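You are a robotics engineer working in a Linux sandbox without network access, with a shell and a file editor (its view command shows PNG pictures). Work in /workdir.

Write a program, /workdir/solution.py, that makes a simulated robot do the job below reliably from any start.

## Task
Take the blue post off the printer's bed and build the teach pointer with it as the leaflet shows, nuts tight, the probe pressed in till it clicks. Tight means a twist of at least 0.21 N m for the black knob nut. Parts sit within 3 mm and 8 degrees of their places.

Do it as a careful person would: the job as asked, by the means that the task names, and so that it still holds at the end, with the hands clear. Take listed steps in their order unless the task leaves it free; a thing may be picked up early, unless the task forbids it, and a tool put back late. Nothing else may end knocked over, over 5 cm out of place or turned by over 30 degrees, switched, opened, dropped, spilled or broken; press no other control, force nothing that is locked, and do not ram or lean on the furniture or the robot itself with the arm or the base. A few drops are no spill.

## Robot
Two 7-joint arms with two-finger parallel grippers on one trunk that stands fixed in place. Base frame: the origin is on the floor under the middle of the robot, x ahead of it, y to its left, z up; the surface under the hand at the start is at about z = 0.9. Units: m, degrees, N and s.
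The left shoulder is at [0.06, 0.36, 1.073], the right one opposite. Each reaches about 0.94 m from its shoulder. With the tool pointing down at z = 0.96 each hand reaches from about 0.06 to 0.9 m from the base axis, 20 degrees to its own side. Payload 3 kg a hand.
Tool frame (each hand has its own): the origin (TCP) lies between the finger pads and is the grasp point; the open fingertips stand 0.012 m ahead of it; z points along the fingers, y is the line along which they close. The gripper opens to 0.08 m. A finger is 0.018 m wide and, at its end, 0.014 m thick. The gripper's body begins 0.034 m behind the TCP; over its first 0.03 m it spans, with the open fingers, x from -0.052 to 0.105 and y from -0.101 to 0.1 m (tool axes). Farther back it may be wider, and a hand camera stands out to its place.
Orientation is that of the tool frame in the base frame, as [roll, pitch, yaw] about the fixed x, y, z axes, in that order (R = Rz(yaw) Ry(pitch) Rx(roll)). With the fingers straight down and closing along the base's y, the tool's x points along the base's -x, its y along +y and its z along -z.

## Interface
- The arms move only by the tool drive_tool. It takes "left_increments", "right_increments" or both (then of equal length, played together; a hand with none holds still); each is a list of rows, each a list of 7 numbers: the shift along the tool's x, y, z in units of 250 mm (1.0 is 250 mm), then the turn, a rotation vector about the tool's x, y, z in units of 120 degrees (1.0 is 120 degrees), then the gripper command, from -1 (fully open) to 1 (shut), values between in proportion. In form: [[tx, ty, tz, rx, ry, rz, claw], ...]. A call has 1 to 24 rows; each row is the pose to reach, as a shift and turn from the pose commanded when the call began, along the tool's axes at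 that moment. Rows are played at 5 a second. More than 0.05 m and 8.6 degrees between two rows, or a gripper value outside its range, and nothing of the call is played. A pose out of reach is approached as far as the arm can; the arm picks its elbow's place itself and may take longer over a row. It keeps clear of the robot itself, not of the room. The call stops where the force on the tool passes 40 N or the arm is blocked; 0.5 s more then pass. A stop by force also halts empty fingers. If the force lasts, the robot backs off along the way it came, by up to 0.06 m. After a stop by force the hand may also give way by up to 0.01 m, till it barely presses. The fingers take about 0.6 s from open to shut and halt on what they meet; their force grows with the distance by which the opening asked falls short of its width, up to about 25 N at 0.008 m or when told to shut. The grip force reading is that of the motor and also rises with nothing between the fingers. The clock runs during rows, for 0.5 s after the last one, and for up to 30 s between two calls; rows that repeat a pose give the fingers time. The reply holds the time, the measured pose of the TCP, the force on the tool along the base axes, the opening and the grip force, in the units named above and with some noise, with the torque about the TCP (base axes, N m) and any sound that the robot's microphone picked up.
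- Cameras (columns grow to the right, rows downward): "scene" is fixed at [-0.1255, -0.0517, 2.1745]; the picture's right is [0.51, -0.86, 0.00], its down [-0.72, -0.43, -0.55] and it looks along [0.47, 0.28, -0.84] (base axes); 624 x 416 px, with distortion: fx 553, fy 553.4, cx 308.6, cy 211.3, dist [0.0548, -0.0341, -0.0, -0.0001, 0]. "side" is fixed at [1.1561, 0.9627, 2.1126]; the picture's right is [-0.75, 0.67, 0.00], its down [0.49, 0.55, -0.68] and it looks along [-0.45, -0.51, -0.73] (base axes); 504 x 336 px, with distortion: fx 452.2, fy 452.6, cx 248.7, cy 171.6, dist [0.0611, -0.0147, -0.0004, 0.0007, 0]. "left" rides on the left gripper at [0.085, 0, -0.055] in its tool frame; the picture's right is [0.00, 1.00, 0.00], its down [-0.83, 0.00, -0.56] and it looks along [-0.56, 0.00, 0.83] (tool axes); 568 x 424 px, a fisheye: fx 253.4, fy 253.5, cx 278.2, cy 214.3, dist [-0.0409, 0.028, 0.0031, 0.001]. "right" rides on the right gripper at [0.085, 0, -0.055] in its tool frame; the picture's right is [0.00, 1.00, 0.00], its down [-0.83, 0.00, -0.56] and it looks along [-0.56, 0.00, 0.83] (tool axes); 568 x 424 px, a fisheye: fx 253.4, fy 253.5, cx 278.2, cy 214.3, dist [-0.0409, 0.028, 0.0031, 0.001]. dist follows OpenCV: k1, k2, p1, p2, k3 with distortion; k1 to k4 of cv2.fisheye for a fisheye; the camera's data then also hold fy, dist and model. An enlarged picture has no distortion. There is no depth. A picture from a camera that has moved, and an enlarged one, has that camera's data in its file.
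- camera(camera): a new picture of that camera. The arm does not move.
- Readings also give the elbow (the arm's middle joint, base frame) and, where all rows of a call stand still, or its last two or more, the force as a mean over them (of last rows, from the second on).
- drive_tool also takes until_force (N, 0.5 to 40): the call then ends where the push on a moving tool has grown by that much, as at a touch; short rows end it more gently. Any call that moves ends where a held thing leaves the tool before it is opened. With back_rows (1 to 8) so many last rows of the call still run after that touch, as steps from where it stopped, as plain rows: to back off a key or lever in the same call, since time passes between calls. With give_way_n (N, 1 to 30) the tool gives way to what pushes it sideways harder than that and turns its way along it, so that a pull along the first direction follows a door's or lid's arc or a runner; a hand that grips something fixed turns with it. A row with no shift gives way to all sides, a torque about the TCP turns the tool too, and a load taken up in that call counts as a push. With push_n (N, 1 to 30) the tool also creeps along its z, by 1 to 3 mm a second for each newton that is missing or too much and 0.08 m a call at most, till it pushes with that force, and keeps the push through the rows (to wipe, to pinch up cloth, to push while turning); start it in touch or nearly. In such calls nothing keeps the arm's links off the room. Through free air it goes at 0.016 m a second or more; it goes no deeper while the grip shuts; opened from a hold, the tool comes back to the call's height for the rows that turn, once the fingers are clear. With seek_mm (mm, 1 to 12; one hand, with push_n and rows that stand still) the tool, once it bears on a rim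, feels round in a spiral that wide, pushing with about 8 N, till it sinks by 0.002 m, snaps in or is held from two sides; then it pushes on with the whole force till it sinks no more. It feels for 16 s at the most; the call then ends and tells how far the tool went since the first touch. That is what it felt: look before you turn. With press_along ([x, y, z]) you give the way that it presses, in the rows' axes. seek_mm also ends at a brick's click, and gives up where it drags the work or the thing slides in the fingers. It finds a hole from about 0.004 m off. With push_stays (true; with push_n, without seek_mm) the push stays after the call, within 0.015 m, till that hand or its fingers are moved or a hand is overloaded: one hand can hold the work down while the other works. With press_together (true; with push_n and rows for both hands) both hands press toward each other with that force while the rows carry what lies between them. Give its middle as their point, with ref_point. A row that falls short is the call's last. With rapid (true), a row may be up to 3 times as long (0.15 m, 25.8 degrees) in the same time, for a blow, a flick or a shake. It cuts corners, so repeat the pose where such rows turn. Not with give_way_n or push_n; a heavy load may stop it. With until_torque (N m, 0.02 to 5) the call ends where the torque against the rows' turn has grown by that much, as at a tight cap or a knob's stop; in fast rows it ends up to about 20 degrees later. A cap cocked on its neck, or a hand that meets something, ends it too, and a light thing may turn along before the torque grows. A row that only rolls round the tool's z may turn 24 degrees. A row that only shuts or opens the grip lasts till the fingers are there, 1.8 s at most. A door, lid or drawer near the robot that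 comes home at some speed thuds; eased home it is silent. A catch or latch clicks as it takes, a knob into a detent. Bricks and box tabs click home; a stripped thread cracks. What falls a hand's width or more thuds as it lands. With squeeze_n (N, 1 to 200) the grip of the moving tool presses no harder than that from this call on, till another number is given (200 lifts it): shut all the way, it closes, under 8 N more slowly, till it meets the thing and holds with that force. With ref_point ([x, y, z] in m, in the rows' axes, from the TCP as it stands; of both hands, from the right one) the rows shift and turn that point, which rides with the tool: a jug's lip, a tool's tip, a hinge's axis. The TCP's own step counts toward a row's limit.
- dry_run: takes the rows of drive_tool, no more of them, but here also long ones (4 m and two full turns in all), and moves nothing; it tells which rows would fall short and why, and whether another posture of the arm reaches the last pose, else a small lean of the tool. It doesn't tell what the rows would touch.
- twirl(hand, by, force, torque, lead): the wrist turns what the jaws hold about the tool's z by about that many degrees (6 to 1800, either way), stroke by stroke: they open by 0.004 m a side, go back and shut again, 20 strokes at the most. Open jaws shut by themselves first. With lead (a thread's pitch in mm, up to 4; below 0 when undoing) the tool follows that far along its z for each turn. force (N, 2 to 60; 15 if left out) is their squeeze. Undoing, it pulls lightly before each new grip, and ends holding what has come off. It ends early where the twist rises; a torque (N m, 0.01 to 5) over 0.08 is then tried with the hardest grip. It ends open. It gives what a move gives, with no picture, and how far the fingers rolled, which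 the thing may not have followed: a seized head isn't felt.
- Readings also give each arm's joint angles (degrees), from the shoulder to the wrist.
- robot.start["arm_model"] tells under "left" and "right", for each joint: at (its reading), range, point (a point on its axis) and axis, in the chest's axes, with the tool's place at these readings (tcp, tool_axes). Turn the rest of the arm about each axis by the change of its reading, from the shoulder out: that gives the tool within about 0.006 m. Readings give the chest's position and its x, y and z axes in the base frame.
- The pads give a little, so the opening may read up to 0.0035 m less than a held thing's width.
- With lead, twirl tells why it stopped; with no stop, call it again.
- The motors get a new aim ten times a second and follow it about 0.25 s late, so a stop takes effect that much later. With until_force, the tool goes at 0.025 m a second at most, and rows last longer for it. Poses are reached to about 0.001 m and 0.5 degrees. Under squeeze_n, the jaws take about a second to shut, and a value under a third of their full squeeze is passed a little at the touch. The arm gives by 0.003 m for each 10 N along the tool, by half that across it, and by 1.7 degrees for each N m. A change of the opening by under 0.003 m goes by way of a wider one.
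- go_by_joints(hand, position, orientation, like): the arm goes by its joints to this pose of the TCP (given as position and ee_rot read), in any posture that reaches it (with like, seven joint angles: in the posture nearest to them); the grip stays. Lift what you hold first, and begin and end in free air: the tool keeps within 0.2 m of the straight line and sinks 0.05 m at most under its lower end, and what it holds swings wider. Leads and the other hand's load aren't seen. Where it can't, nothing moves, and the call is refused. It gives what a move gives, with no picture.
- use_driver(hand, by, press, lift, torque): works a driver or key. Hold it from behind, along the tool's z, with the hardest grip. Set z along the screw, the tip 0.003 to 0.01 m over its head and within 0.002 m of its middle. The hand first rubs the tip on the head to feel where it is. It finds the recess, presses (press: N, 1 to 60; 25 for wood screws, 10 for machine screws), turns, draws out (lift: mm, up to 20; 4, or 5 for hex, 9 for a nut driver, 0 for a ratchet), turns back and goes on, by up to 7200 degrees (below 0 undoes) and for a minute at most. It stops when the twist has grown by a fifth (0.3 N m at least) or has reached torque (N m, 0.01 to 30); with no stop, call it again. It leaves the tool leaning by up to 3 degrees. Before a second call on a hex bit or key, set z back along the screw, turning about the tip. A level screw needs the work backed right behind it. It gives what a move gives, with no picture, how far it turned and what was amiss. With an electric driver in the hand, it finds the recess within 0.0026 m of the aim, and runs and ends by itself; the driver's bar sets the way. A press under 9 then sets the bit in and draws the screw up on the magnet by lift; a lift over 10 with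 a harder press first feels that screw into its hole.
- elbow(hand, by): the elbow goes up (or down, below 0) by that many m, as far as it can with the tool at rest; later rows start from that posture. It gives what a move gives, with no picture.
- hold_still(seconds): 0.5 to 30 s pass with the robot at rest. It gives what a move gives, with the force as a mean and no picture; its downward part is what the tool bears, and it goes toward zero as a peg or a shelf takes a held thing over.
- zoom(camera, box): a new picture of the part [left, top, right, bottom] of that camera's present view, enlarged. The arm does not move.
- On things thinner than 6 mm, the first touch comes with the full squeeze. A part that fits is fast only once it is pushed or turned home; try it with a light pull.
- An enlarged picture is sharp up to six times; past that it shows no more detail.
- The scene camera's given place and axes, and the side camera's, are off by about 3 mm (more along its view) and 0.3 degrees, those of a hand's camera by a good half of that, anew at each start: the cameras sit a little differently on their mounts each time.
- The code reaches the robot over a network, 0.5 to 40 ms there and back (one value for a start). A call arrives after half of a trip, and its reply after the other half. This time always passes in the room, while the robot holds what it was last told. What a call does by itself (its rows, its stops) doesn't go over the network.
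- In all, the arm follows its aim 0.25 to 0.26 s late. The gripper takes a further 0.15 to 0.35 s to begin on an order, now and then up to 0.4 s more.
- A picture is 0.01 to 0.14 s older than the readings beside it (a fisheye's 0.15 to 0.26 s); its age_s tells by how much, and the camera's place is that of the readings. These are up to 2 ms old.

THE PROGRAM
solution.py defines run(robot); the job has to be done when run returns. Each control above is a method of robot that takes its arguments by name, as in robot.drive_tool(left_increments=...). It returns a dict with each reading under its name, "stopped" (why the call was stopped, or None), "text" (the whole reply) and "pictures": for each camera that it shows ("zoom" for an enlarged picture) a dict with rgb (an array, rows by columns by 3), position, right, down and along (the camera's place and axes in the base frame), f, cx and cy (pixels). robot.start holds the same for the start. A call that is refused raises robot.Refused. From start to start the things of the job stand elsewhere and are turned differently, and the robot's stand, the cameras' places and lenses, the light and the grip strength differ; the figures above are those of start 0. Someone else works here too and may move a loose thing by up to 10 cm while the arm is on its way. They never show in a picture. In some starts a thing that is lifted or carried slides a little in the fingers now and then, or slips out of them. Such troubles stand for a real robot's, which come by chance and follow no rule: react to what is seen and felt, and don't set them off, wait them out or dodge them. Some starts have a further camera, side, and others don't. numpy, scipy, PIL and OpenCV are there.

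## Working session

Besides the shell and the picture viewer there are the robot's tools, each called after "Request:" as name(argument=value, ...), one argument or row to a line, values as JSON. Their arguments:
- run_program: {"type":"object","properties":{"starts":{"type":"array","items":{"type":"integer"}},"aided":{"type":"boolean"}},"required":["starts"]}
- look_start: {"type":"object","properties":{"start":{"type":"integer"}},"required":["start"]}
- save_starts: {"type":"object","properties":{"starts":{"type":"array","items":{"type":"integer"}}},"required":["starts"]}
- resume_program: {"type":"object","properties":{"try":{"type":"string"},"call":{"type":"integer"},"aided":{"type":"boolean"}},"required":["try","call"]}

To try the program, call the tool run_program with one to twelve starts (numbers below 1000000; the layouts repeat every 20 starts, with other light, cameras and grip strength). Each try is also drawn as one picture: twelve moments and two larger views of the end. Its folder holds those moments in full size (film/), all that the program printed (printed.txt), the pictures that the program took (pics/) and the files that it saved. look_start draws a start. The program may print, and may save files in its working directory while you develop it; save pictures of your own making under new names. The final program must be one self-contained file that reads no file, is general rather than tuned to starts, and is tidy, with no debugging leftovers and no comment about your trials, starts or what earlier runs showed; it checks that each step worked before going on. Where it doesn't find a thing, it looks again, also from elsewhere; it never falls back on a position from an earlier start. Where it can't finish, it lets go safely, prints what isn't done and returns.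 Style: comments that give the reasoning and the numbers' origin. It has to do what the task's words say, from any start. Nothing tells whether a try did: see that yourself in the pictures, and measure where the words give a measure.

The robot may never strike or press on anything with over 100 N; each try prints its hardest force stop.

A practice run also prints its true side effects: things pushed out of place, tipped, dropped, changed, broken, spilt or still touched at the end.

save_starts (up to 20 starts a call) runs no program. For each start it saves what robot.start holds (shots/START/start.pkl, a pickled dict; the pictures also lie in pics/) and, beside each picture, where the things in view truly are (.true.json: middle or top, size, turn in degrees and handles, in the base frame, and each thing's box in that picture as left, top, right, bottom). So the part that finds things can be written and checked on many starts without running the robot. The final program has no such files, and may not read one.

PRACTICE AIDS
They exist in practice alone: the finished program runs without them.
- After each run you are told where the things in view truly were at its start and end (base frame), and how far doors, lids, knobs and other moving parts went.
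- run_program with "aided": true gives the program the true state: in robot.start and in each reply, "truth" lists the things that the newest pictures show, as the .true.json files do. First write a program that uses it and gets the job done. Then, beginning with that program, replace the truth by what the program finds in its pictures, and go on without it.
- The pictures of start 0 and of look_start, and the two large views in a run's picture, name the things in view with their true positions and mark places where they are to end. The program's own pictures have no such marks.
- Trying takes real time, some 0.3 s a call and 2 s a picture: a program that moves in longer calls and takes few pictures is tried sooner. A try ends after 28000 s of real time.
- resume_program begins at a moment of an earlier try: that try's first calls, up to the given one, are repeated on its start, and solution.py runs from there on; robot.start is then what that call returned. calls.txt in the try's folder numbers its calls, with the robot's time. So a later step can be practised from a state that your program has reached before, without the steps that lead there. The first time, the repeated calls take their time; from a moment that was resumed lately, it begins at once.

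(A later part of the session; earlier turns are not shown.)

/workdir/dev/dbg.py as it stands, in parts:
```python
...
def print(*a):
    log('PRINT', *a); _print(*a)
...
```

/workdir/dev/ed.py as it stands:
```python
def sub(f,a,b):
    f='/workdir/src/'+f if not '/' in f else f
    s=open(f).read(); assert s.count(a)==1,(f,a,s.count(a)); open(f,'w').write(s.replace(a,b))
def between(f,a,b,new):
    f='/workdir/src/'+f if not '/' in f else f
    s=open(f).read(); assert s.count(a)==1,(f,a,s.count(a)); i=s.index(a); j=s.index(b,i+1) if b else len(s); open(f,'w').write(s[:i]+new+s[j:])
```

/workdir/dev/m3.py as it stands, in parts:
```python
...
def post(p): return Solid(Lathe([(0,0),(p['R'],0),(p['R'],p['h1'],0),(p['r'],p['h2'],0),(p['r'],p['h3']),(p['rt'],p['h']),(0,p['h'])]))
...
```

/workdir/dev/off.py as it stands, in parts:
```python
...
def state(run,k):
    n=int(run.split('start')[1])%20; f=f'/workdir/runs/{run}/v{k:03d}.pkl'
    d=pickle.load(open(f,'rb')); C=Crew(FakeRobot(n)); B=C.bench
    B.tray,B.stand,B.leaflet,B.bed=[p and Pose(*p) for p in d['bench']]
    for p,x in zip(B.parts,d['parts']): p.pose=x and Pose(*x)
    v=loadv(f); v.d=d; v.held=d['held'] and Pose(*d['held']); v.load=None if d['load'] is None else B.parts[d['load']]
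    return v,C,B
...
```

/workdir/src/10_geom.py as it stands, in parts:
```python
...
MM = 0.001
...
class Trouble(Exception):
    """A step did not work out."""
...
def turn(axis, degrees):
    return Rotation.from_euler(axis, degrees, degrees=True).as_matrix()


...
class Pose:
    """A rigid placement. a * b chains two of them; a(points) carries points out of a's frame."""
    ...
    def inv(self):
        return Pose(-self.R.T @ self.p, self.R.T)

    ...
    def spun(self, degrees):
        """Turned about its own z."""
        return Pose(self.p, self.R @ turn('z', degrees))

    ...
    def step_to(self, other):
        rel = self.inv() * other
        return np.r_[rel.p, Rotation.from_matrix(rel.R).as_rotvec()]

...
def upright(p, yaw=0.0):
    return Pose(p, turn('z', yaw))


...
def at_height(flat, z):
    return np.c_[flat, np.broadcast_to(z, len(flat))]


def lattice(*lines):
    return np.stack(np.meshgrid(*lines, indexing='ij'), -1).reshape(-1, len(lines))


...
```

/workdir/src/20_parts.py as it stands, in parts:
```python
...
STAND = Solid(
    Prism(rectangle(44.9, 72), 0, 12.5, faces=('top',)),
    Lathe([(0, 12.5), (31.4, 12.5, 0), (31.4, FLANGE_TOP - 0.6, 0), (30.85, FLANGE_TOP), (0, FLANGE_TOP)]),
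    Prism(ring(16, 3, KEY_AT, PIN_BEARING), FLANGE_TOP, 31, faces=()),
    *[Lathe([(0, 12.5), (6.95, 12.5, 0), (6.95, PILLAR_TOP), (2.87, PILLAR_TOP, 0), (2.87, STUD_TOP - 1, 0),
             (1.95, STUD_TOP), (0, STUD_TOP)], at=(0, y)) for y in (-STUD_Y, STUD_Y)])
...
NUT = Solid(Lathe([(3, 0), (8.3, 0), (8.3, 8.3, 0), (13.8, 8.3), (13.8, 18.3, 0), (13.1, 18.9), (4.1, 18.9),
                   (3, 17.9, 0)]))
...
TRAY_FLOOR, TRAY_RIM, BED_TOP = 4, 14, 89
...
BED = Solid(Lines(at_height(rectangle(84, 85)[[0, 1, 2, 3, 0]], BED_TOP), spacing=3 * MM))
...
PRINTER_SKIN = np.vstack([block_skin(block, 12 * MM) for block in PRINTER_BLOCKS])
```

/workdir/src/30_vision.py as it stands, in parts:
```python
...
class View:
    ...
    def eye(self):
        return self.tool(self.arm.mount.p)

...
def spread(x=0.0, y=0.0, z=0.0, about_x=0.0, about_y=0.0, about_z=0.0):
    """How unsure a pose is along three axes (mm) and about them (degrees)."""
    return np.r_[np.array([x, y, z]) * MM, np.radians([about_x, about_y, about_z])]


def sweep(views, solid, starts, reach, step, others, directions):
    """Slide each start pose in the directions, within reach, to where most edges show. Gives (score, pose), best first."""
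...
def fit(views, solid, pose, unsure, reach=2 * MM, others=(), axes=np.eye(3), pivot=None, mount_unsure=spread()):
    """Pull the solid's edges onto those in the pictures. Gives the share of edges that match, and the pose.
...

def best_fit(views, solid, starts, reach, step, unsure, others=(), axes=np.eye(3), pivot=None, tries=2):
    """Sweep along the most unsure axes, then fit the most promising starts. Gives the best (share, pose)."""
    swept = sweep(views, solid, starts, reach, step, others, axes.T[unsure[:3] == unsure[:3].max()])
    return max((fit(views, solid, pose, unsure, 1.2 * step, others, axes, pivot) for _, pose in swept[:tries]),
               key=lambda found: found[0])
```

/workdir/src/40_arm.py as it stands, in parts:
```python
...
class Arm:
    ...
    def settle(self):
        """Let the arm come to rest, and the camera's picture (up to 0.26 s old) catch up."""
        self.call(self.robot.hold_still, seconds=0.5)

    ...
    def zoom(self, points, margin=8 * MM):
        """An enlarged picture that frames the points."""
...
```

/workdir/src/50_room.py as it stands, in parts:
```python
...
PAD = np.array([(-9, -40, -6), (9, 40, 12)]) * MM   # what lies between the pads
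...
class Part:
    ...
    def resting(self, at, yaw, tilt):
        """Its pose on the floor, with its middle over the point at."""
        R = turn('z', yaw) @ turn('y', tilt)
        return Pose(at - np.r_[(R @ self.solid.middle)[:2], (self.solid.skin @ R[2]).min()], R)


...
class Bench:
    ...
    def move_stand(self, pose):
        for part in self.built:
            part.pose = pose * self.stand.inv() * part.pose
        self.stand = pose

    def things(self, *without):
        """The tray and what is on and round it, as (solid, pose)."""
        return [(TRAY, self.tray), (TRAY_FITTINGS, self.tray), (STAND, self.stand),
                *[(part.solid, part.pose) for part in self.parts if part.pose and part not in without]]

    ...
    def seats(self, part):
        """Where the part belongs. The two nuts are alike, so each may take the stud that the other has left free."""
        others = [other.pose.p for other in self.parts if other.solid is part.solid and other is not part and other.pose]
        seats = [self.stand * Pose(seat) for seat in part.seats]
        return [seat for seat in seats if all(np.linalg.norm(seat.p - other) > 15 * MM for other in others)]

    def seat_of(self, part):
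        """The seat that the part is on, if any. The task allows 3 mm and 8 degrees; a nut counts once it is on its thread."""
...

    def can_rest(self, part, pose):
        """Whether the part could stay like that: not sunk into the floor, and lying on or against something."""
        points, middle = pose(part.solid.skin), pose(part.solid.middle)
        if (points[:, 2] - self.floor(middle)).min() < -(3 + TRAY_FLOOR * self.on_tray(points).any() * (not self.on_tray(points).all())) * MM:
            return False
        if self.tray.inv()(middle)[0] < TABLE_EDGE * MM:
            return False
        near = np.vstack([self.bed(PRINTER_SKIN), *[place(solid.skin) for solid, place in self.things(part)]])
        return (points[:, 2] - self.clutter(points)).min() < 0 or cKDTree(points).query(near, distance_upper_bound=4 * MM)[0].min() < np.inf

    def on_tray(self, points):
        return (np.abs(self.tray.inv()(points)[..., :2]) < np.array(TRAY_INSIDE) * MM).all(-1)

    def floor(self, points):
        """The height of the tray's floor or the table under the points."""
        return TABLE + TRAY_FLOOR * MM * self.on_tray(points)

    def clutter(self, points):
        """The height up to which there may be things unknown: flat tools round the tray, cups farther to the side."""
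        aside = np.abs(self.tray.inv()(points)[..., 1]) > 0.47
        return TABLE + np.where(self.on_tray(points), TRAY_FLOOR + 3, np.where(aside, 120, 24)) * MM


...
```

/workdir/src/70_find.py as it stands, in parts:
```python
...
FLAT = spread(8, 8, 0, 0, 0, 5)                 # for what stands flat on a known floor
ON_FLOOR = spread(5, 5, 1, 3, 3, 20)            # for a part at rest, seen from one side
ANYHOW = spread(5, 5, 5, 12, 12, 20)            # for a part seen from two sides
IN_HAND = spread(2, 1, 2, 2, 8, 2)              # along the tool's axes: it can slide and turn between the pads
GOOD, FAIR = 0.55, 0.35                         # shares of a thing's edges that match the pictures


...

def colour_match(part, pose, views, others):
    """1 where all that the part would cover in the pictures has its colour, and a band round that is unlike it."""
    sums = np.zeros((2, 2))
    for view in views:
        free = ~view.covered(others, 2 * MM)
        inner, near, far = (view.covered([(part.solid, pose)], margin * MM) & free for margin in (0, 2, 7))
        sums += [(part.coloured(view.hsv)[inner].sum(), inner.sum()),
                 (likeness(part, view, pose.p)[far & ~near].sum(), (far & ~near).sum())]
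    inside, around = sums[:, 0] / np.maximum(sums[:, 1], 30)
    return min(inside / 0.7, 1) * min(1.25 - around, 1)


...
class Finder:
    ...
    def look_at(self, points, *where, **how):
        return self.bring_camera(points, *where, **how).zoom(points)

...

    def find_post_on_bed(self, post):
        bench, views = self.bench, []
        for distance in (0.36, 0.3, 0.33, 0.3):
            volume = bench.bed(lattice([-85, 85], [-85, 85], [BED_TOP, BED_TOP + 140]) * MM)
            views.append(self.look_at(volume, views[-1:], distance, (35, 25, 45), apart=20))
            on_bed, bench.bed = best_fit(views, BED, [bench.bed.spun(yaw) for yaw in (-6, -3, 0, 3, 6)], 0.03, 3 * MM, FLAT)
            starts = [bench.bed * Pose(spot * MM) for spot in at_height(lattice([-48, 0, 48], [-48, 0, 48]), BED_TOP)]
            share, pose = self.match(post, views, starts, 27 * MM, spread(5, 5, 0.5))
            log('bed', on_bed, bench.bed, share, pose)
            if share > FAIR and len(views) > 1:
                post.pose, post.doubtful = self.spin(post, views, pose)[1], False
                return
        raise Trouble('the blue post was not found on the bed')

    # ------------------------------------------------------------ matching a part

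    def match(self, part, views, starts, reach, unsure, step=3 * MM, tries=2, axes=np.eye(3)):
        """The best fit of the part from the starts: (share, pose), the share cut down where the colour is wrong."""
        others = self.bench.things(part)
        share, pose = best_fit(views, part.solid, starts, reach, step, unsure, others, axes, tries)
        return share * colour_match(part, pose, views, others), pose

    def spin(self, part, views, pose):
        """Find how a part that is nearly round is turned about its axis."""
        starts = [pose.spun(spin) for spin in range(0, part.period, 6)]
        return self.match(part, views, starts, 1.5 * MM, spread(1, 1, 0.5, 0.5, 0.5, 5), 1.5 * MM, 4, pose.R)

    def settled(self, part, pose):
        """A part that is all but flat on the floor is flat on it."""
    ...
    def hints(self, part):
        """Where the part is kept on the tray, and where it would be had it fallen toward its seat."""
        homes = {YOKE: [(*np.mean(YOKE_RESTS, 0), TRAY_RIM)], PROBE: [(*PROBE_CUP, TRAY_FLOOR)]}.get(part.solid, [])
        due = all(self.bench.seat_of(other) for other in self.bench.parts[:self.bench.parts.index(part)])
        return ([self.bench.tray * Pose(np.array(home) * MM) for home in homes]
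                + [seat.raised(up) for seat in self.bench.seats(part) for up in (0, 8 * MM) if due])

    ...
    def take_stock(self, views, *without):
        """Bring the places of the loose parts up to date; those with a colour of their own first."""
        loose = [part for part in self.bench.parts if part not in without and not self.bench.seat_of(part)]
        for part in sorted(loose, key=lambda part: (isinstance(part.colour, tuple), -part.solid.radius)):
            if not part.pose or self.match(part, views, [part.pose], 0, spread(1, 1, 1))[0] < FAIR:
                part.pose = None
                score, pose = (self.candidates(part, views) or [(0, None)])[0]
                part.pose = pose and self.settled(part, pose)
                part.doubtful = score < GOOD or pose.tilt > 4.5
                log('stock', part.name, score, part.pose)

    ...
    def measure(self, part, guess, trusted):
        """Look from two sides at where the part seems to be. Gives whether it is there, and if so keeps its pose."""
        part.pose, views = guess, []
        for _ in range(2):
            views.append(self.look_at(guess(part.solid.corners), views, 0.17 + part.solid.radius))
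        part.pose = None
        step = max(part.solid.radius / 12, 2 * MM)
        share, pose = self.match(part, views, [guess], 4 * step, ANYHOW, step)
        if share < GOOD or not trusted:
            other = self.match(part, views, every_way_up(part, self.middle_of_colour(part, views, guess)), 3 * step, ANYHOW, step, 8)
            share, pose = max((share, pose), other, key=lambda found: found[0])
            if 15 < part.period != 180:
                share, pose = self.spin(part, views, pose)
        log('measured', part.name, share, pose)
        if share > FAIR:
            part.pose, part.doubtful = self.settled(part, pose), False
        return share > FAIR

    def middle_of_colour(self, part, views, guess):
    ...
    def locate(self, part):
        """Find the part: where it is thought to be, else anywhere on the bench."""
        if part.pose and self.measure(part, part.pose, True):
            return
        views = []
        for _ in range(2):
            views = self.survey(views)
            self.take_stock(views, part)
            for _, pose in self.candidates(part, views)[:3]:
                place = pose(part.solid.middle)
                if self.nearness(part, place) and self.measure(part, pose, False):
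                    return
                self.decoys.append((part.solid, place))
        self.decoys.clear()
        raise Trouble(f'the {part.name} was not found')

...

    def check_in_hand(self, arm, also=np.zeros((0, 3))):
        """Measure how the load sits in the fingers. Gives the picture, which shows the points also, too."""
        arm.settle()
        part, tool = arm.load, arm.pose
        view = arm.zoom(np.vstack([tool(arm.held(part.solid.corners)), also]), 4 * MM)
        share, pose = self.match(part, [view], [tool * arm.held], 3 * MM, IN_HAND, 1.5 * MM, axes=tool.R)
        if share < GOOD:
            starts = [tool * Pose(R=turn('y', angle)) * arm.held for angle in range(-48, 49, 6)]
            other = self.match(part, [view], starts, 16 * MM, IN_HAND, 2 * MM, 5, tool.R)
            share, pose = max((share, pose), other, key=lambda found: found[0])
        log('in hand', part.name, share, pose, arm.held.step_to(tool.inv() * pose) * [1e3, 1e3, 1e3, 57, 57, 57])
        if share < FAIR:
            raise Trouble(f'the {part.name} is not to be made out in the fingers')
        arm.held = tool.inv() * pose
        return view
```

```bash
cd /workdir; cat > /tmp/e.py <<'E'
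exec(open('/workdir/dev/ed.py').read())
between('50_room.py','    def can_rest(self, part, pose):','    def on_tray(self, points):','''    def can_rest(self, part, pose):
        """Whether the part could stay like that: over the table, not sunk into it, and lying on or against something."""
        points = pose(part.solid.skin)
        if (points[:, 2] - self.floor(points)).min() < -5.5 * MM or self.tray.inv()(pose(part.solid.middle))[0] < TABLE_EDGE * MM:
            return False
        props = np.vstack([self.bed(PRINTER_SKIN), *[place(solid.skin) for solid, place in self.things(part)]])
        return bool((points[:, 2] < self.clutter(points)).any()
                    or np.isfinite(cKDTree(points).query(props, distance_upper_bound=6 * MM)[0]).any())

''')
f='70_find.py'
between(f,'    def match(self, part, views, starts','    def spin(self, part, views, pose):','''    def match(self, part, views, starts, reach, unsure, step=3 * MM, tries=2, axes=np.eye(3)):
        """The best fit of a part at rest: (share, pose), the share cut down where the colour is wrong or it could not lie so."""
        others = self.bench.things(part)
        found = [(share * (1 if self.bench.can_rest(part, pose) else 0.3), pose)
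                 for share, pose in fits(views, part.solid, starts, reach, step, unsure, others, axes, tries=tries)]
        share, pose = max(found, key=lambda item: item[0])
        return share * colour_match(part, pose, views, others), pose

''')
between('30_vision.py','def best_fit(views',None,'''def fits(views, solid, starts, reach, step, unsure, others=(), axes=np.eye(3), pivot=None, tries=2):
    """Sweep along the most unsure axes, then fit the most promising starts. Gives (share, pose) for each."""
    swept = sweep(views, solid, starts, reach, step, others, axes.T[unsure[:3] == unsure[:3].max()])
    return [fit(views, solid, pose, unsure, 1.2 * step, others, axes, pivot) for _, pose in swept[:tries]]


def best_fit(*arguments, **options):
    return max(fits(*arguments, **options), key=lambda found: found[0])
''')
sub(f,'''        due = all(self.bench.seat_of(other) for other in self.bench.parts[:self.bench.parts.index(part)])
''','')
sub(f,'for up in (0, 8 * MM) if due])','for up in (0, 8 * MM) if part is self.bench.due])')
sub(f,'''        loose = [part for part in self.bench.parts if part not in without and not self.bench.seat_of(part)]''',
'''        loose = [part for part in self.bench.parts if part not in (*without, *self.bench.built)]''')
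sub(f,'''        log('measured', part.name, share, pose)
        if share > FAIR:
            part.pose, part.doubtful = self.settled(part, pose), False
        return share > FAIR
''','''        log('measured', part.name, share, pose)
        if share > SOUND:
            part.pose, part.doubtful = self.settled(part, pose), False
        return share > SOUND
''')
sub(f,'GOOD, FAIR = 0.55, 0.35                         #','GOOD, SOUND, FAIR = 0.55, 0.43, 0.35            #')
between(f,'    def check_in_hand(self, arm',None,'''    def check_in_hand(self, arm, also=np.zeros((0, 3))):
        """Measure how the load sits in the fingers. Gives the picture, which shows the points also, too."""
        arm.settle()
        part, tool = arm.load, arm.pose
        view = arm.zoom(np.vstack([tool(arm.held(part.solid.corners)), also]), 4 * MM)
        pads = tool * Pose(PAD.mean(0))

        def swung(angles, reach, step, tries):
            starts = [pads * Pose(R=turn('y', angle)) * pads.inv() * tool * arm.held for angle in angles]
            return best_fit([view], part.solid, starts, reach, step, IN_HAND, self.bench.things(), tool.R, pads.p, tries)

        share, pose = swung([0], 3 * MM, 1.5 * MM, 1)
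        if share < GOOD or part.solid is YOKE:
            # Another pose has to match clearly better than the one expected.
            other = swung(range(-96, 97, 4), 10 * MM, 2 * MM, 5)
            share, pose = other if other[0] > share + 0.05 else (share, pose)
        log('in hand', part.name, share, pose, arm.held.step_to(tool.inv() * pose) * [1e3, 1e3, 1e3, 57, 57, 57])
        if share < FAIR:
            raise Trouble(f'the {part.name} is not to be made out in the fingers')
        arm.held = tool.inv() * pose
        return view

    # ------------------------------------------------------------ what is built

    def shows_seated(self, part, views):
        """Whether the pictures show the part on its seat. Its guide centres it, so it is its height that is in doubt."""
        seat = min(self.bench.seats(part), key=lambda seat: np.linalg.norm(seat.p - part.pose.p))
        down = [] if part.solid is NUT else [upright([*part.pose.p[:2], seat.p[2]], part.pose.yaw)]
        share, pose = max((fit(views, part.solid, start, ON_SEAT, 3 * MM, self.bench.things(part)) for start in [part.pose, *down]),
                          key=lambda found: found[0])
        share *= colour_match(part, pose, views, self.bench.things(part), around=False)
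        log('seated', part.name, share, pose)
        if share > FAIR:
            part.pose = pose
        return share > FAIR and self.bench.seat_of(part) is not None

    def check_assembly(self):
        """Measure the stand anew, and take from the list of built parts those last ones that are not on their seats."""
        bench, views = self.bench, []
        for _ in range(2):
            views.append(self.look_at(bench.stand(STAND.corners), views, 0.24, (45, 55, 35, 65)))
        share, pose = best_fit(views, STAND, [bench.stand.spun(yaw) for yaw in range(-12, 13, 3)], 18 * MM, 3 * MM, FLAT, bench.things()[3:])
        log('stand', share, pose)
        if share > FAIR:
            bench.move_stand(pose)
        while bench.built:
            part, views = bench.built[-1], []
            for _ in range(3):
                views.append(self.look_at(part.pose(part.solid.corners), views, 0.17 + part.solid.radius, (40, 55, 25, 70)))
                if self.shows_seated(part, views[-2:]):
                    return
            bench.built.pop().doubtful = True
''')
sub(f,'''IN_HAND = spread(2, 1, 2, 2, 8, 2)              # along the tool's axes: it can slide and turn between the pads
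''','''IN_HAND = spread(2, 1, 2, 2, 8, 2)              # along the tool's axes: it can slide and turn between the pads
ON_SEAT = spread(0.7, 0.7, 0.7, 1, 1, 2)
''')
sub(f,'def colour_match(part, pose, views, others):','def colour_match(part, pose, views, others, around=True):')
sub(f,'''    inside, around = sums[:, 0] / np.maximum(sums[:, 1], 30)
    return min(inside / 0.7, 1) * min(1.25 - around, 1)''','''    inside, outside = sums[:, 0] / np.maximum(sums[:, 1], 30)
    return min(inside / 0.7, 1) * min(1.25 - outside * around, 1)''')
between(f,'    def find_post_on_bed(self, post):','    # ------------------------------------------------------------ matching a part','''    def find_post_on_bed(self, post):
        """Gives whether it is there."""
        bench, views = self.bench, []
        for distance in (0.36, 0.3, 0.33, 0.3):
            volume = bench.bed(lattice([-85, 85], [-85, 85], [BED_TOP, BED_TOP + 140]) * MM)
            views.append(self.look_at(volume, views[-1:], distance, (35, 25, 45), apart=20))
            on_bed, bench.bed = best_fit(views, BED, [bench.bed.spun(yaw) for yaw in (-6, -3, 0, 3, 6)], 0.03, 3 * MM, FLAT)
            spots = bench.bed(at_height(lattice([-48, 0, 48], [-48, 0, 48]), BED_TOP) * MM)
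            share, pose = self.match(post, views, [upright(spot) for spot in spots], 27 * MM, spread(5, 5, 0.5))
            if share < SOUND:
                lying = [post.resting(spot, yaw, post.rests[1]) for spot in spots for yaw in range(0, 360, 15)]
                share, pose = self.match(post, views, lying, 27 * MM, ON_FLOOR, tries=5)
            log('bed', on_bed, bench.bed, share, pose)
            if share > SOUND and len(views) > 1:
                post.pose, post.doubtful = self.spin(post, views, pose)[1], False
                return True
        return False

''')
sub(f,'''        if part.pose and self.measure(part, part.pose, True):
            return
        views = []
''','''        if part.pose and self.measure(part, part.pose, True):
            return
        views = []
''')
E
python3 /tmp/e.py; cat > /tmp/t.py <<'E'
exec(open('/workdir/dev/off.py').read())
def log(*a):
    print(*[('(%.1f %.1f %.1f y%.1f t%.1f)'%(*((x.p-B.stand.p)*1000),x.yaw,x.tilt) if isinstance(x,Pose) else '%.2f'%x if isinstance(x,float) else x) for x in a])
# surveys
for run in ['030_start5','030_start13','030_start1','030_start10']:
    v,C,B=state(run,15); F=Finder(C); views=[state(run,k)[0] for k in range(8,16)]
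    for p in B.parts: p.pose=None
    t=time.time(); F.take_stock(views,B.parts[1]); print(run,time.time()-t)
E
export OMP_NUM_THREADS=1; python3 /tmp/t.py
```

```text
stock yoke 0.59 (34.7 160.8 9.2 y0.2 t0.9)
stock pin adapter 0.76 (-76.3 202.7 0.0 y150.6 t0.0)
stock cap 0.53 (-76.0 123.7 0.0 y-0.0 t0.0)
stock guard 0.80 (-96.5 -9.0 0.0 y0.0 t0.0)
stock collar 0.57 (29.8 -135.0 0.0 y-0.0 t0.0)
stock probe 0.37 (30.1 -205.3 0.0 y-0.2 t0.0)
stock knob nut 0.72 (112.6 -145.9 -4.0 y0.0 t0.0)
stock knob nut 0.75 (55.0 -314.6 -4.0 y-0.0 t0.0)
030_start5 19.845269441604614
stock yoke 0.69 (35.1 160.1 9.7 y0.2 t1.0)
stock pin adapter 0.77 (-69.8 225.8 0.0 y-178.0 t0.0)
stock cap 0.66 (121.4 27.3 -4.0 y0.0 t0.0)
stock guard 0.71 (76.7 -163.9 0.0 y0.0 t0.0)
stock collar 0 None
stock probe 0.49 (30.5 -205.1 0.0 y0.1 t0.0)
stock knob nut 0.65 (67.1 -117.7 0.0 y0.0 t0.0)
stock knob nut 0.37 (-94.0 -166.3 0.0 y0.1 t0.0)
030_start13 26.43559432029724
stock yoke 0.67 (35.0 160.2 10.8 y-0.2 t0.2)
stock pin adapter 0.69 (-50.4 189.5 0.0 y20.0 t0.0)
stock cap 0.62 (-55.4 110.4 0.0 y-0.0 t0.0)
stock guard 0.63 (-72.9 -141.1 0.0 y0.0 t0.0)
stock collar 0.54 (54.0 -123.2 0.0 y-0.0 t0.0)
stock probe 0.45 (30.7 -204.6 0.0 y0.1 t0.0)
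stock knob nut 0.71 (68.6 -324.7 -4.0 y-0.0 t0.0)
stock knob nut 0.36 (-95.9 -232.1 0.0 y-0.0 t0.0)
030_start1 25.087668418884277
stock yoke 0.66 (34.7 159.4 9.3 y-0.4 t0.4)
stock pin adapter 0.59 (-50.8 189.8 0.0 y19.0 t0.0)
stock cap 0.59 (-56.0 111.2 0.0 y-0.1 t0.0)
stock guard 0.71 (-137.0 -157.0 -4.0 y0.0 t0.0)
stock collar 0.39 (3.8 -319.3 -4.0 y0.0 t0.0)
stock probe 0.39 (29.9 -204.8 0.0 y-0.1 t0.0)
stock knob nut 0.59 (107.1 -159.0 -4.0 y-0.1 t0.0)
stock knob nut 0.45 (-8.4 -171.5 0.0 y-0.0 t0.0)
030_start10 24.64031147956848
```

```bash
cd /workdir; wc -l src/*.py dev/*; cat src/10_geom.py src/20_parts.py
```

```text
   280 src/10_geom.py
    90 src/20_parts.py
   232 src/30_vision.py
    81 src/35_kin.py
   149 src/40_arm.py
   314 src/50_room.py
    47 src/55_crew.py
   180 src/60_plan.py
   338 src/70_find.py
   311 src/80_job.py
    17 dev/cmp.py
    49 dev/dbg.py
    97 dev/dv.py
     6 dev/ed.py
    30 dev/exp.py
     3 dev/lg.sh
    63 dev/lib0.py
    51 dev/lib1.py
    13 dev/m2.py
    30 dev/m3.py
    14 dev/m4.py
    28 dev/m_stand.py
     2 dev/mk.sh
    13 dev/mont.py
    69 dev/off.py
    64 dev/plan_test.py
    32 dev/res.py
     7 dev/show.py
  2610 total
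import functools
import heapq
import itertools
import warnings
from collections import namedtuple

import cv2
import numpy as np
from scipy.spatial import cKDTree
from scipy.spatial.transform import Rotation

MM = 0.001
UP = np.array([0.0, 0.0, 1.0])


class Trouble(Exception):
    """A step did not work out."""


# ---------------------------------------------------------------- frames

@functools.lru_cache(4096)
def turn(axis, degrees):
    return Rotation.from_euler(axis, degrees, degrees=True).as_matrix()


def from_rotvec(radians):
    return Rotation.from_rotvec(radians).as_matrix()


def unit(v):
    v = np.asarray(v, float)
    return v / np.maximum(np.linalg.norm(v, axis=-1, keepdims=True), 1e-12)


def wrap(degrees, period=360.0):
    return (degrees + period / 2) % period - period / 2


def heading(v):
    return float(np.degrees(np.arctan2(v[1], v[0])))


def angle_between(a, b):
    return float(np.degrees(np.arccos(np.clip(unit(a) @ unit(b), -1, 1))))


def swing(a, b):
    """The smallest rotation that takes direction a to direction b."""
    return from_rotvec(unit(np.cross(a, b)) * np.radians(angle_between(a, b)))


class Pose:
    """A rigid placement. a * b chains two of them; a(points) carries points out of a's frame."""

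    def __init__(self, p=(0, 0, 0), R=np.eye(3)):
        self.p = np.array(p, float)
        self.R = np.array(R, float)

    def __mul__(self, other):
        return Pose(self(other.p), self.R @ other.R)

    def __call__(self, points):
        return np.asarray(points, float) @ self.R.T + self.p

    def inv(self):
        return Pose(-self.R.T @ self.p, self.R.T)

    def shifted(self, by):
        return Pose(self.p + by, self.R)

    def raised(self, by):
        return self.shifted(by * UP)

    def backed(self, by):
        """Drawn back along its own z."""
        return self.shifted(-by * self.axis)

    def spun(self, degrees):
        """Turned about its own z."""
        return Pose(self.p, self.R @ turn('z', degrees))

    def nudged(self, step):
        """Moved by a small shift and rotation vector along its own axes."""
        return self * Pose(step[:3], from_rotvec(step[3:]))

    def step_to(self, other):
        rel = self.inv() * other
        return np.r_[rel.p, Rotation.from_matrix(rel.R).as_rotvec()]

    @property
    def axis(self):
        return self.R[:, 2]

    @property
    def yaw(self):
        return heading(swing(self.axis, UP) @ self.R[:, 0])

    @property
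    def tilt(self):
        return angle_between(self.axis, UP)


def upright(p, yaw=0.0):
    return Pose(p, turn('z', yaw))


# ---------------------------------------------------------------- solids
# A solid gives its edges, to be matched with pictures, and its skin, to keep the hands off it.

EDGE_SPACING, SKIN_SPACING = 1.5 * MM, 3 * MM


def ring(radius, count, at=(0, 0), phase=0.0):
    a = np.radians(phase) + np.arange(count) * 2 * np.pi / count
    return np.c_[at[0] + radius * np.cos(a), at[1] + radius * np.sin(a)]


def at_height(flat, z):
    return np.c_[flat, np.broadcast_to(z, len(flat))]


def lattice(*lines):
    return np.stack(np.meshgrid(*lines, indexing='ij'), -1).reshape(-1, len(lines))


def spaced(first, last, spacing):
    return np.linspace(first, last, int(abs(last - first) / spacing) + 2)


def block_skin(block, spacing):
    """Points all over the faces of a block given by its low and high corner."""
    lines = [spaced(low, high, spacing) for low, high in zip(*block)]
    return np.vstack([lattice(*lines[:k], lines[k][[0, -1]], *lines[k + 1:]) for k in range(3)])


def along_segments(starts, ends, spacing):
    """Points and directions spread over straight edges, off their very ends."""
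    points, directions = [np.zeros((0, 3))], [np.zeros((0, 3))]
    for a, b in zip(starts, ends):
        count = max(1, int(np.linalg.norm(b - a) / spacing))
        points.append(a + np.outer((np.arange(count) + 0.5) / count, b - a))
        directions.append(np.tile(unit(b - a), (count, 1)))
    return np.vstack(points), np.vstack(directions)


class Lines:
    """Mere lines through the given corners (mm). They can be seen, but hide nothing."""
    raster = None

    def __init__(self, *paths, spacing=EDGE_SPACING):
        paths = [np.array(path, float) * MM for path in paths]
        self.lines = along_segments(np.vstack([p[:-1] for p in paths]), np.vstack([p[1:] for p in paths]), spacing)
        self.skin = self.lines[0]

    def edges(self, eye):
        return self.lines


class Body:
    """A piece made from a flat section, which is kept as a raster to test points against."""
    CELL = 0.2 * MM

    def rasterise(self, outline, holes=()):
        self.corner = outline.min(0) - 4 * self.CELL
        columns, rows = ((outline.max(0) - self.corner) / self.CELL).astype(int) + 5
        raster = np.zeros((rows, columns), np.uint8)
        for polygon, value in [(outline, 1)] + [(hole, 0) for hole in holes]:
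            cv2.fillPoly(raster, [np.round((polygon - self.corner) / self.CELL).astype(np.int32)], value)
        # Shaved a little, so that an edge does not hide itself.
        self.raster = cv2.erode(raster, np.ones((5, 5), np.uint8)).astype(bool)

    def in_section(self, u, v):
        rows, columns = self.raster.shape
        i = np.clip(np.round((u - self.corner[0]) / self.CELL), 0, columns - 1).astype(int)
        j = np.clip(np.round((v - self.corner[1]) / self.CELL), 0, rows - 1).astype(int)
        return self.raster[j, i]


class Lathe(Body):
    """A turned body. profile: (radius, height) in mm; a third entry of 0 marks a rim too soft to show."""

    def __init__(self, profile, at=(0, 0)):
        self.at = np.array([at[0], at[1], 0.0]) * MM
        self.profile = np.array([p[:2] for p in profile], float) * MM
        self.rims = [rz for rz, p in zip(self.profile, profile) if rz[0] > 0.5 * MM and len(p) == 2]
        section = self.profile.copy()
        section[section[:, 0] == 0, 0] = -1 * MM
        self.rasterise(section)
        corners = at_height(self.profile, 0)
        section = np.vstack([corners, along_segments(corners, np.roll(corners, -1, 0), SKIN_SPACING)[0]])
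        self.skin = self.at + np.vstack([at_height(ring(r, 4 + 4 * int(1.6 * r / SKIN_SPACING)), z) for r, z, _ in section])

    def inside(self, points):
        q = points - self.at
        return self.in_section(np.hypot(q[..., 0], q[..., 1]), q[..., 2])

    def edges(self, eye):
        points, directions = [], []
        for radius, z in self.rims:
            circle = ring(1.0, int(np.clip(2 * np.pi * radius / EDGE_SPACING, 16, 90)))
            points.append(at_height(circle * radius, z))
            directions.append(at_height(circle[:, ::-1] * [-1, 1], 0))
        # The outline of each cone or cylinder: where its surface normal is square to the line of sight.
        eye = eye - self.at
        reach, bearing = np.hypot(eye[0], eye[1]), np.arctan2(eye[1], eye[0])
        starts, ends = [], []
        for (r0, z0), (r1, z1) in zip(self.profile[:-1], self.profile[1:]):
            if z1 - z0 < 2 * MM:
                continue
            cosine = (r0 + (r1 - r0) / (z1 - z0) * (eye[2] - z0)) / max(reach, 1e-9)
            if abs(cosine) < 0.98:
                for a in (bearing + np.arccos(cosine), bearing - np.arccos(cosine)):
                    starts.append(np.array([r0 * np.cos(a), r0 * np.sin(a), z0]))
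                    ends.append(np.array([r1 * np.cos(a), r1 * np.sin(a), z1]))
        sides = along_segments(starts, ends, EDGE_SPACING)
        return np.vstack(points + [sides[0]]) + self.at, np.vstack(directions + [sides[1]])


class Prism(Body):
    """An outline with holes (mm), drawn up between two heights. Only the named faces' edges are used."""

    def __init__(self, outline, low, high, holes=(), faces=('top', 'bottom')):
        loops = [np.array(loop, float) * MM for loop in [outline, *holes]]
        self.low, self.high = low * MM, high * MM
        self.rasterise(loops[0], loops[1:])
        starts, ends = np.vstack(loops), np.vstack([np.roll(loop, -1, 0) for loop in loops])
        rim, directions = along_segments(at_height(starts, 0), at_height(ends, 0), EDGE_SPACING)
        heights = [{'top': self.high, 'bottom': self.low}[face] for face in faces]
        self.lines = (np.reshape([rim + z * UP for z in heights], (-1, 3)), np.tile(directions, (len(heights), 1)))
        face = lattice(*[spaced(a, b, SKIN_SPACING) for a, b in zip(starts.min(0), starts.max(0))])
        face = face[self.in_section(*face.T)]
        self.skin = np.vstack([rim[::2] + z * UP for z in spaced(self.low, self.high, SKIN_SPACING)]
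                              + [at_height(face, z) for z in (self.low, self.high)])

    def inside(self, points):
        z = points[..., 2]
        return (z > self.low + 0.3 * MM) & (z < self.high - 0.3 * MM) & self.in_section(points[..., 0], points[..., 1])

    def edges(self, eye):
        return self.lines


def bounds(points):
    return np.array([points.min(0), points.max(0)])


class Solid:
    """Pieces joined into one thing. Its frame has z along its axis and the origin under its foot."""

    def __init__(self, *pieces):
        self.pieces = pieces
        self.bodies = [(piece, bounds(piece.skin)) for piece in pieces if piece.raster is not None]
        self.skin = np.vstack([piece.skin for piece in pieces])
        self.sparse_skin = self.skin[np.unique(np.round(self.skin / (7 * MM)), axis=0, return_index=True)[1]]
        self.box = bounds(self.skin)
        self.middle, self.corners = self.box.mean(0), lattice(*self.box.T)
        self.radius = np.linalg.norm(self.skin - self.middle, axis=1).max()

    def edges(self, eye):
        found = [piece.edges(eye) for piece in self.pieces]
        return np.vstack([f[0] for f in found]), np.vstack([f[1] for f in found])

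    def hides(self, points, eye):
        """Which of the points this solid hides from the eye (all in its own frame)."""
        hidden = np.zeros(len(points), bool)
        for piece, box in self.bodies:
            enter, leave = crossing(box, points, eye)
            i = np.flatnonzero((leave > enter) & ~hidden)
            t = enter[i, None] + (leave - enter)[i, None] * np.linspace(0, 1, 40) ** 1.5
            hidden[i] = piece.inside(points[i, None] + t[..., None] * (eye - points[i, None])).any(1)
        return hidden


def crossing(box, points, eye):
    """Where the way from each point to the eye enters and leaves a box, as fractions of that way."""
    rays = eye - points
    rays[np.abs(rays) < 1e-9] = 1e-9
    t = (box[:, None] - points) / rays
    return np.maximum(t.min(0).max(1), 0), np.minimum(t.max(0).min(1), 1)


# ---------------------------------------------------------------- the kit
# Sizes in mm, measured on the parts with the hand cameras. Built up, every part has yaw 0 in the
# stand's frame, whose y runs through the two studs.

STUD_Y = 58.65
FLANGE_TOP, PILLAR_TOP, STUD_TOP = 24.2, 67.6, 84.8
PIN_CIRCLE, PIN_BEARING = 24.9, 181.0
PINS = ring(PIN_CIRCLE, 3, phase=PIN_BEARING)
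KEY_AT = (-2.0, 0.55)               # the triangular key is off centre, so the adapter fits one way only
POST_FOOT, POST_NECK = (31.9, 10.7), (15.9, 51.4)


def rectangle(half_x, half_y, at=(0, 0), rounded=0.0):
    corners = [(half_x, half_y), (-half_x, half_y), (-half_x, -half_y), (half_x, -half_y)]
    arcs = [ring(rounded, 20, corner - np.sign(corner) * rounded, 90 * k)[:6 if rounded else 1]
            for k, corner in enumerate(corners)]
    return np.vstack(arcs) + at


def yoke_outline(waist=29.2, end=12.2):
    """The band round the middle eye and the two stud eyes."""
    a = np.arccos((waist - end) / STUD_Y)
    arcs = [(STUD_Y, end, -a, a), (0, waist, a, np.pi - a),
            (-STUD_Y, end, np.pi - a, np.pi + a), (0, waist, np.pi + a, 2 * np.pi - a)]
    return [(-radius * np.sin(t), y + radius * np.cos(t))
            for y, radius, first, last in arcs for t in np.linspace(first, last, 12)]


def mouth_in_cone(pin):
    """The rim of the counterbore over a pin hole, where it breaks through the post's cone."""
    flat = ring(5.2, 48, pin)[np.r_[:48, 0]]
    return at_height(flat, np.interp(np.hypot(*flat.T), *zip(POST_NECK, POST_FOOT)))


STAND = Solid(
    Prism(rectangle(44.9, 72), 0, 12.5, faces=('top',)),
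    Lathe([(0, 12.5), (31.4, 12.5, 0), (31.4, FLANGE_TOP - 0.6, 0), (30.85, FLANGE_TOP), (0, FLANGE_TOP)]),
    Prism(ring(16, 3, KEY_AT, PIN_BEARING), FLANGE_TOP, 31, faces=()),
    *[Lathe([(0, 12.5), (6.95, 12.5, 0), (6.95, PILLAR_TOP), (2.87, PILLAR_TOP, 0), (2.87, STUD_TOP - 1, 0),
             (1.95, STUD_TOP), (0, STUD_TOP)], at=(0, y)) for y in (-STUD_Y, STUD_Y)])
ADAPTER = Solid(
    Prism(ring(30, 120), 0, 11.5, holes=[ring(17, 3, KEY_AT, PIN_BEARING)]),
    *[Lathe([(0, 11.5), (2.8, 11.5, 0), (2.8, 19.9, 0), (1.5, 21.4), (0, 21.4)], at=pin) for pin in PINS])
POST = Solid(Lathe([(0, 0), (31.9, 0), (*POST_FOOT, 0), (*POST_NECK, 0), (15.9, 134.3), (12.4, 137.9), (0, 137.9)]),
             Lines(*[mouth_in_cone(pin) for pin in PINS]))
YOKE = Solid(Prism(yoke_outline(), 0, 10, holes=[ring(25.2, 100), *[ring(3.4, 14, (0, y)) for y in (-STUD_Y, STUD_Y)]]))
NUT = Solid(Lathe([(3, 0), (8.3, 0), (8.3, 8.3, 0), (13.8, 8.3), (13.8, 18.3, 0), (13.1, 18.9), (4.1, 18.9),
                   (3, 17.9, 0)]))
COLLAR = Solid(Lathe([(21, 0), (27.4, 0), (27.4, 11.8), (23.2, 11.8, 0), (23.2, 50.9, 0), (21.6, 51.9),
                      (17.6, 51.9), (16.6, 50.9, 0), (16.6, 11, 0), (21, 11, 0)]))
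CAP = Solid(Lathe([(16.5, 0), (19.8, 0, 0), (20.75, 1), (20.75, 22.5), (20, 23, 0), (20.2, 27, 0), (18, 29),
                   (9.1, 29), (9.1, 38.2, 0), (8.35, 39.2), (5.1, 39.2), (4.3, 38.2), (4.3, 26, 0), (0, 26),
                   (0, 24), (16.5, 24, 0)]))
PROBE = Solid(Lathe([(0, 0), (4, 0), (4, 10.5, 0), (6.55, 10.5), (6.55, 35.6), (0.6, 52.5, 0), (0, 52.5)]))
GUARD = Solid(Lathe([(7, 0), (10.05, 0), (10.05, 44.7), (8.55, 46.2), (0, 46.2), (0, 44), (7, 44, 0)]))

# ---------------------------------------------------------------- the bench
# Each thing in its own frame, x away from the robot, z from the table top. All are looked for anew.

TABLE = 0.9                         # the task gives the height of the surface under the hands
TRAY_FLOOR, TRAY_RIM, BED_TOP = 4, 14, 89
TRAY_INSIDE = (95.5, 255.5)
TABLE_EDGE = -141                   # the near one, from the tray's middle
TRAY_WALLS = rectangle(100, 260, rounded=14), rectangle(*TRAY_INSIDE, rounded=10)
TRAY = Solid(Prism(TRAY_WALLS[0], 0, TRAY_RIM, holes=TRAY_WALLS[1:], faces=('top',)),
             Lines(*[at_height(np.vstack([wall, wall[:1]]), z) for wall, z in zip(TRAY_WALLS, (0, TRAY_FLOOR))], spacing=3 * MM))
YOKE_RESTS = [(45, 115), (45, 205)]
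PROBE_CUP = (40, -205)
TRAY_FITTINGS = Solid(*[Prism(rectangle(25, 4, at), TRAY_FLOOR, TRAY_RIM) for at in YOKE_RESTS],
                      Lathe([(4.5, TRAY_FLOOR, 0), (11.15, TRAY_FLOOR), (11.15, 11.8), (4.5, 11.8)], at=PROBE_CUP))

# The leaflet's easel, from the middle of its edge next to the tray: the lines of that end, and its skin: the board,
# and from where the ribs behind it begin a whole wedge.
EASEL = np.array([(96.5, 0, 1), (-96.5, 0, 1), (56, 0, 264)])
LEAFLET = Solid(Lines(EASEL, *[[corner, corner + (0, length, 0)] for corner, length in zip(EASEL, (60, 150, 150))],
                      spacing=4 * MM))
LEAFLET_SKIN = np.vstack([Lines(EASEL[[1, 2, 0][:2 + (y > 45)]] + (0, y, 0), spacing=5 * MM).skin for y in range(0, 421, 12)])

# The printer, from under the middle of its bed: the copper plate, and blocks that the arms keep out of.
BED = Solid(Lines(at_height(rectangle(84, 85)[[0, 1, 2, 3, 0]], BED_TOP), spacing=3 * MM))
PRINTER_BLOCKS = np.array([
    [(-107, -310, 0), (120, -133, 410)], [(-100, 167, 0), (120, 220, 410)],      # its two sides
    [(-100, -133, 365), (120, 167, 410)], [(-107, -133, 0), (-60, 167, 55)],     # top and base
    [(-122, -105, 0), (105, 105, 92)],                                           # the bed's carrier
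    [(-12, -115, 272), (15, 107, 365)], [(15, -115, 250), (120, 107, 365)],      # cable chain and head
    [(20, 95, 0), (120, 167, 365)], [(20, -133, 0), (120, -105, 365)],           # the two lead screws
    [(-60, -310, 410), (120, 220, 640)], [(-125, 250, 0), (0, 615, 260)]]) * MM  # spool, and the laptop beside it
PRINTER_SKIN = np.vstack([block_skin(block, 12 * MM) for block in PRINTER_BLOCKS])
```

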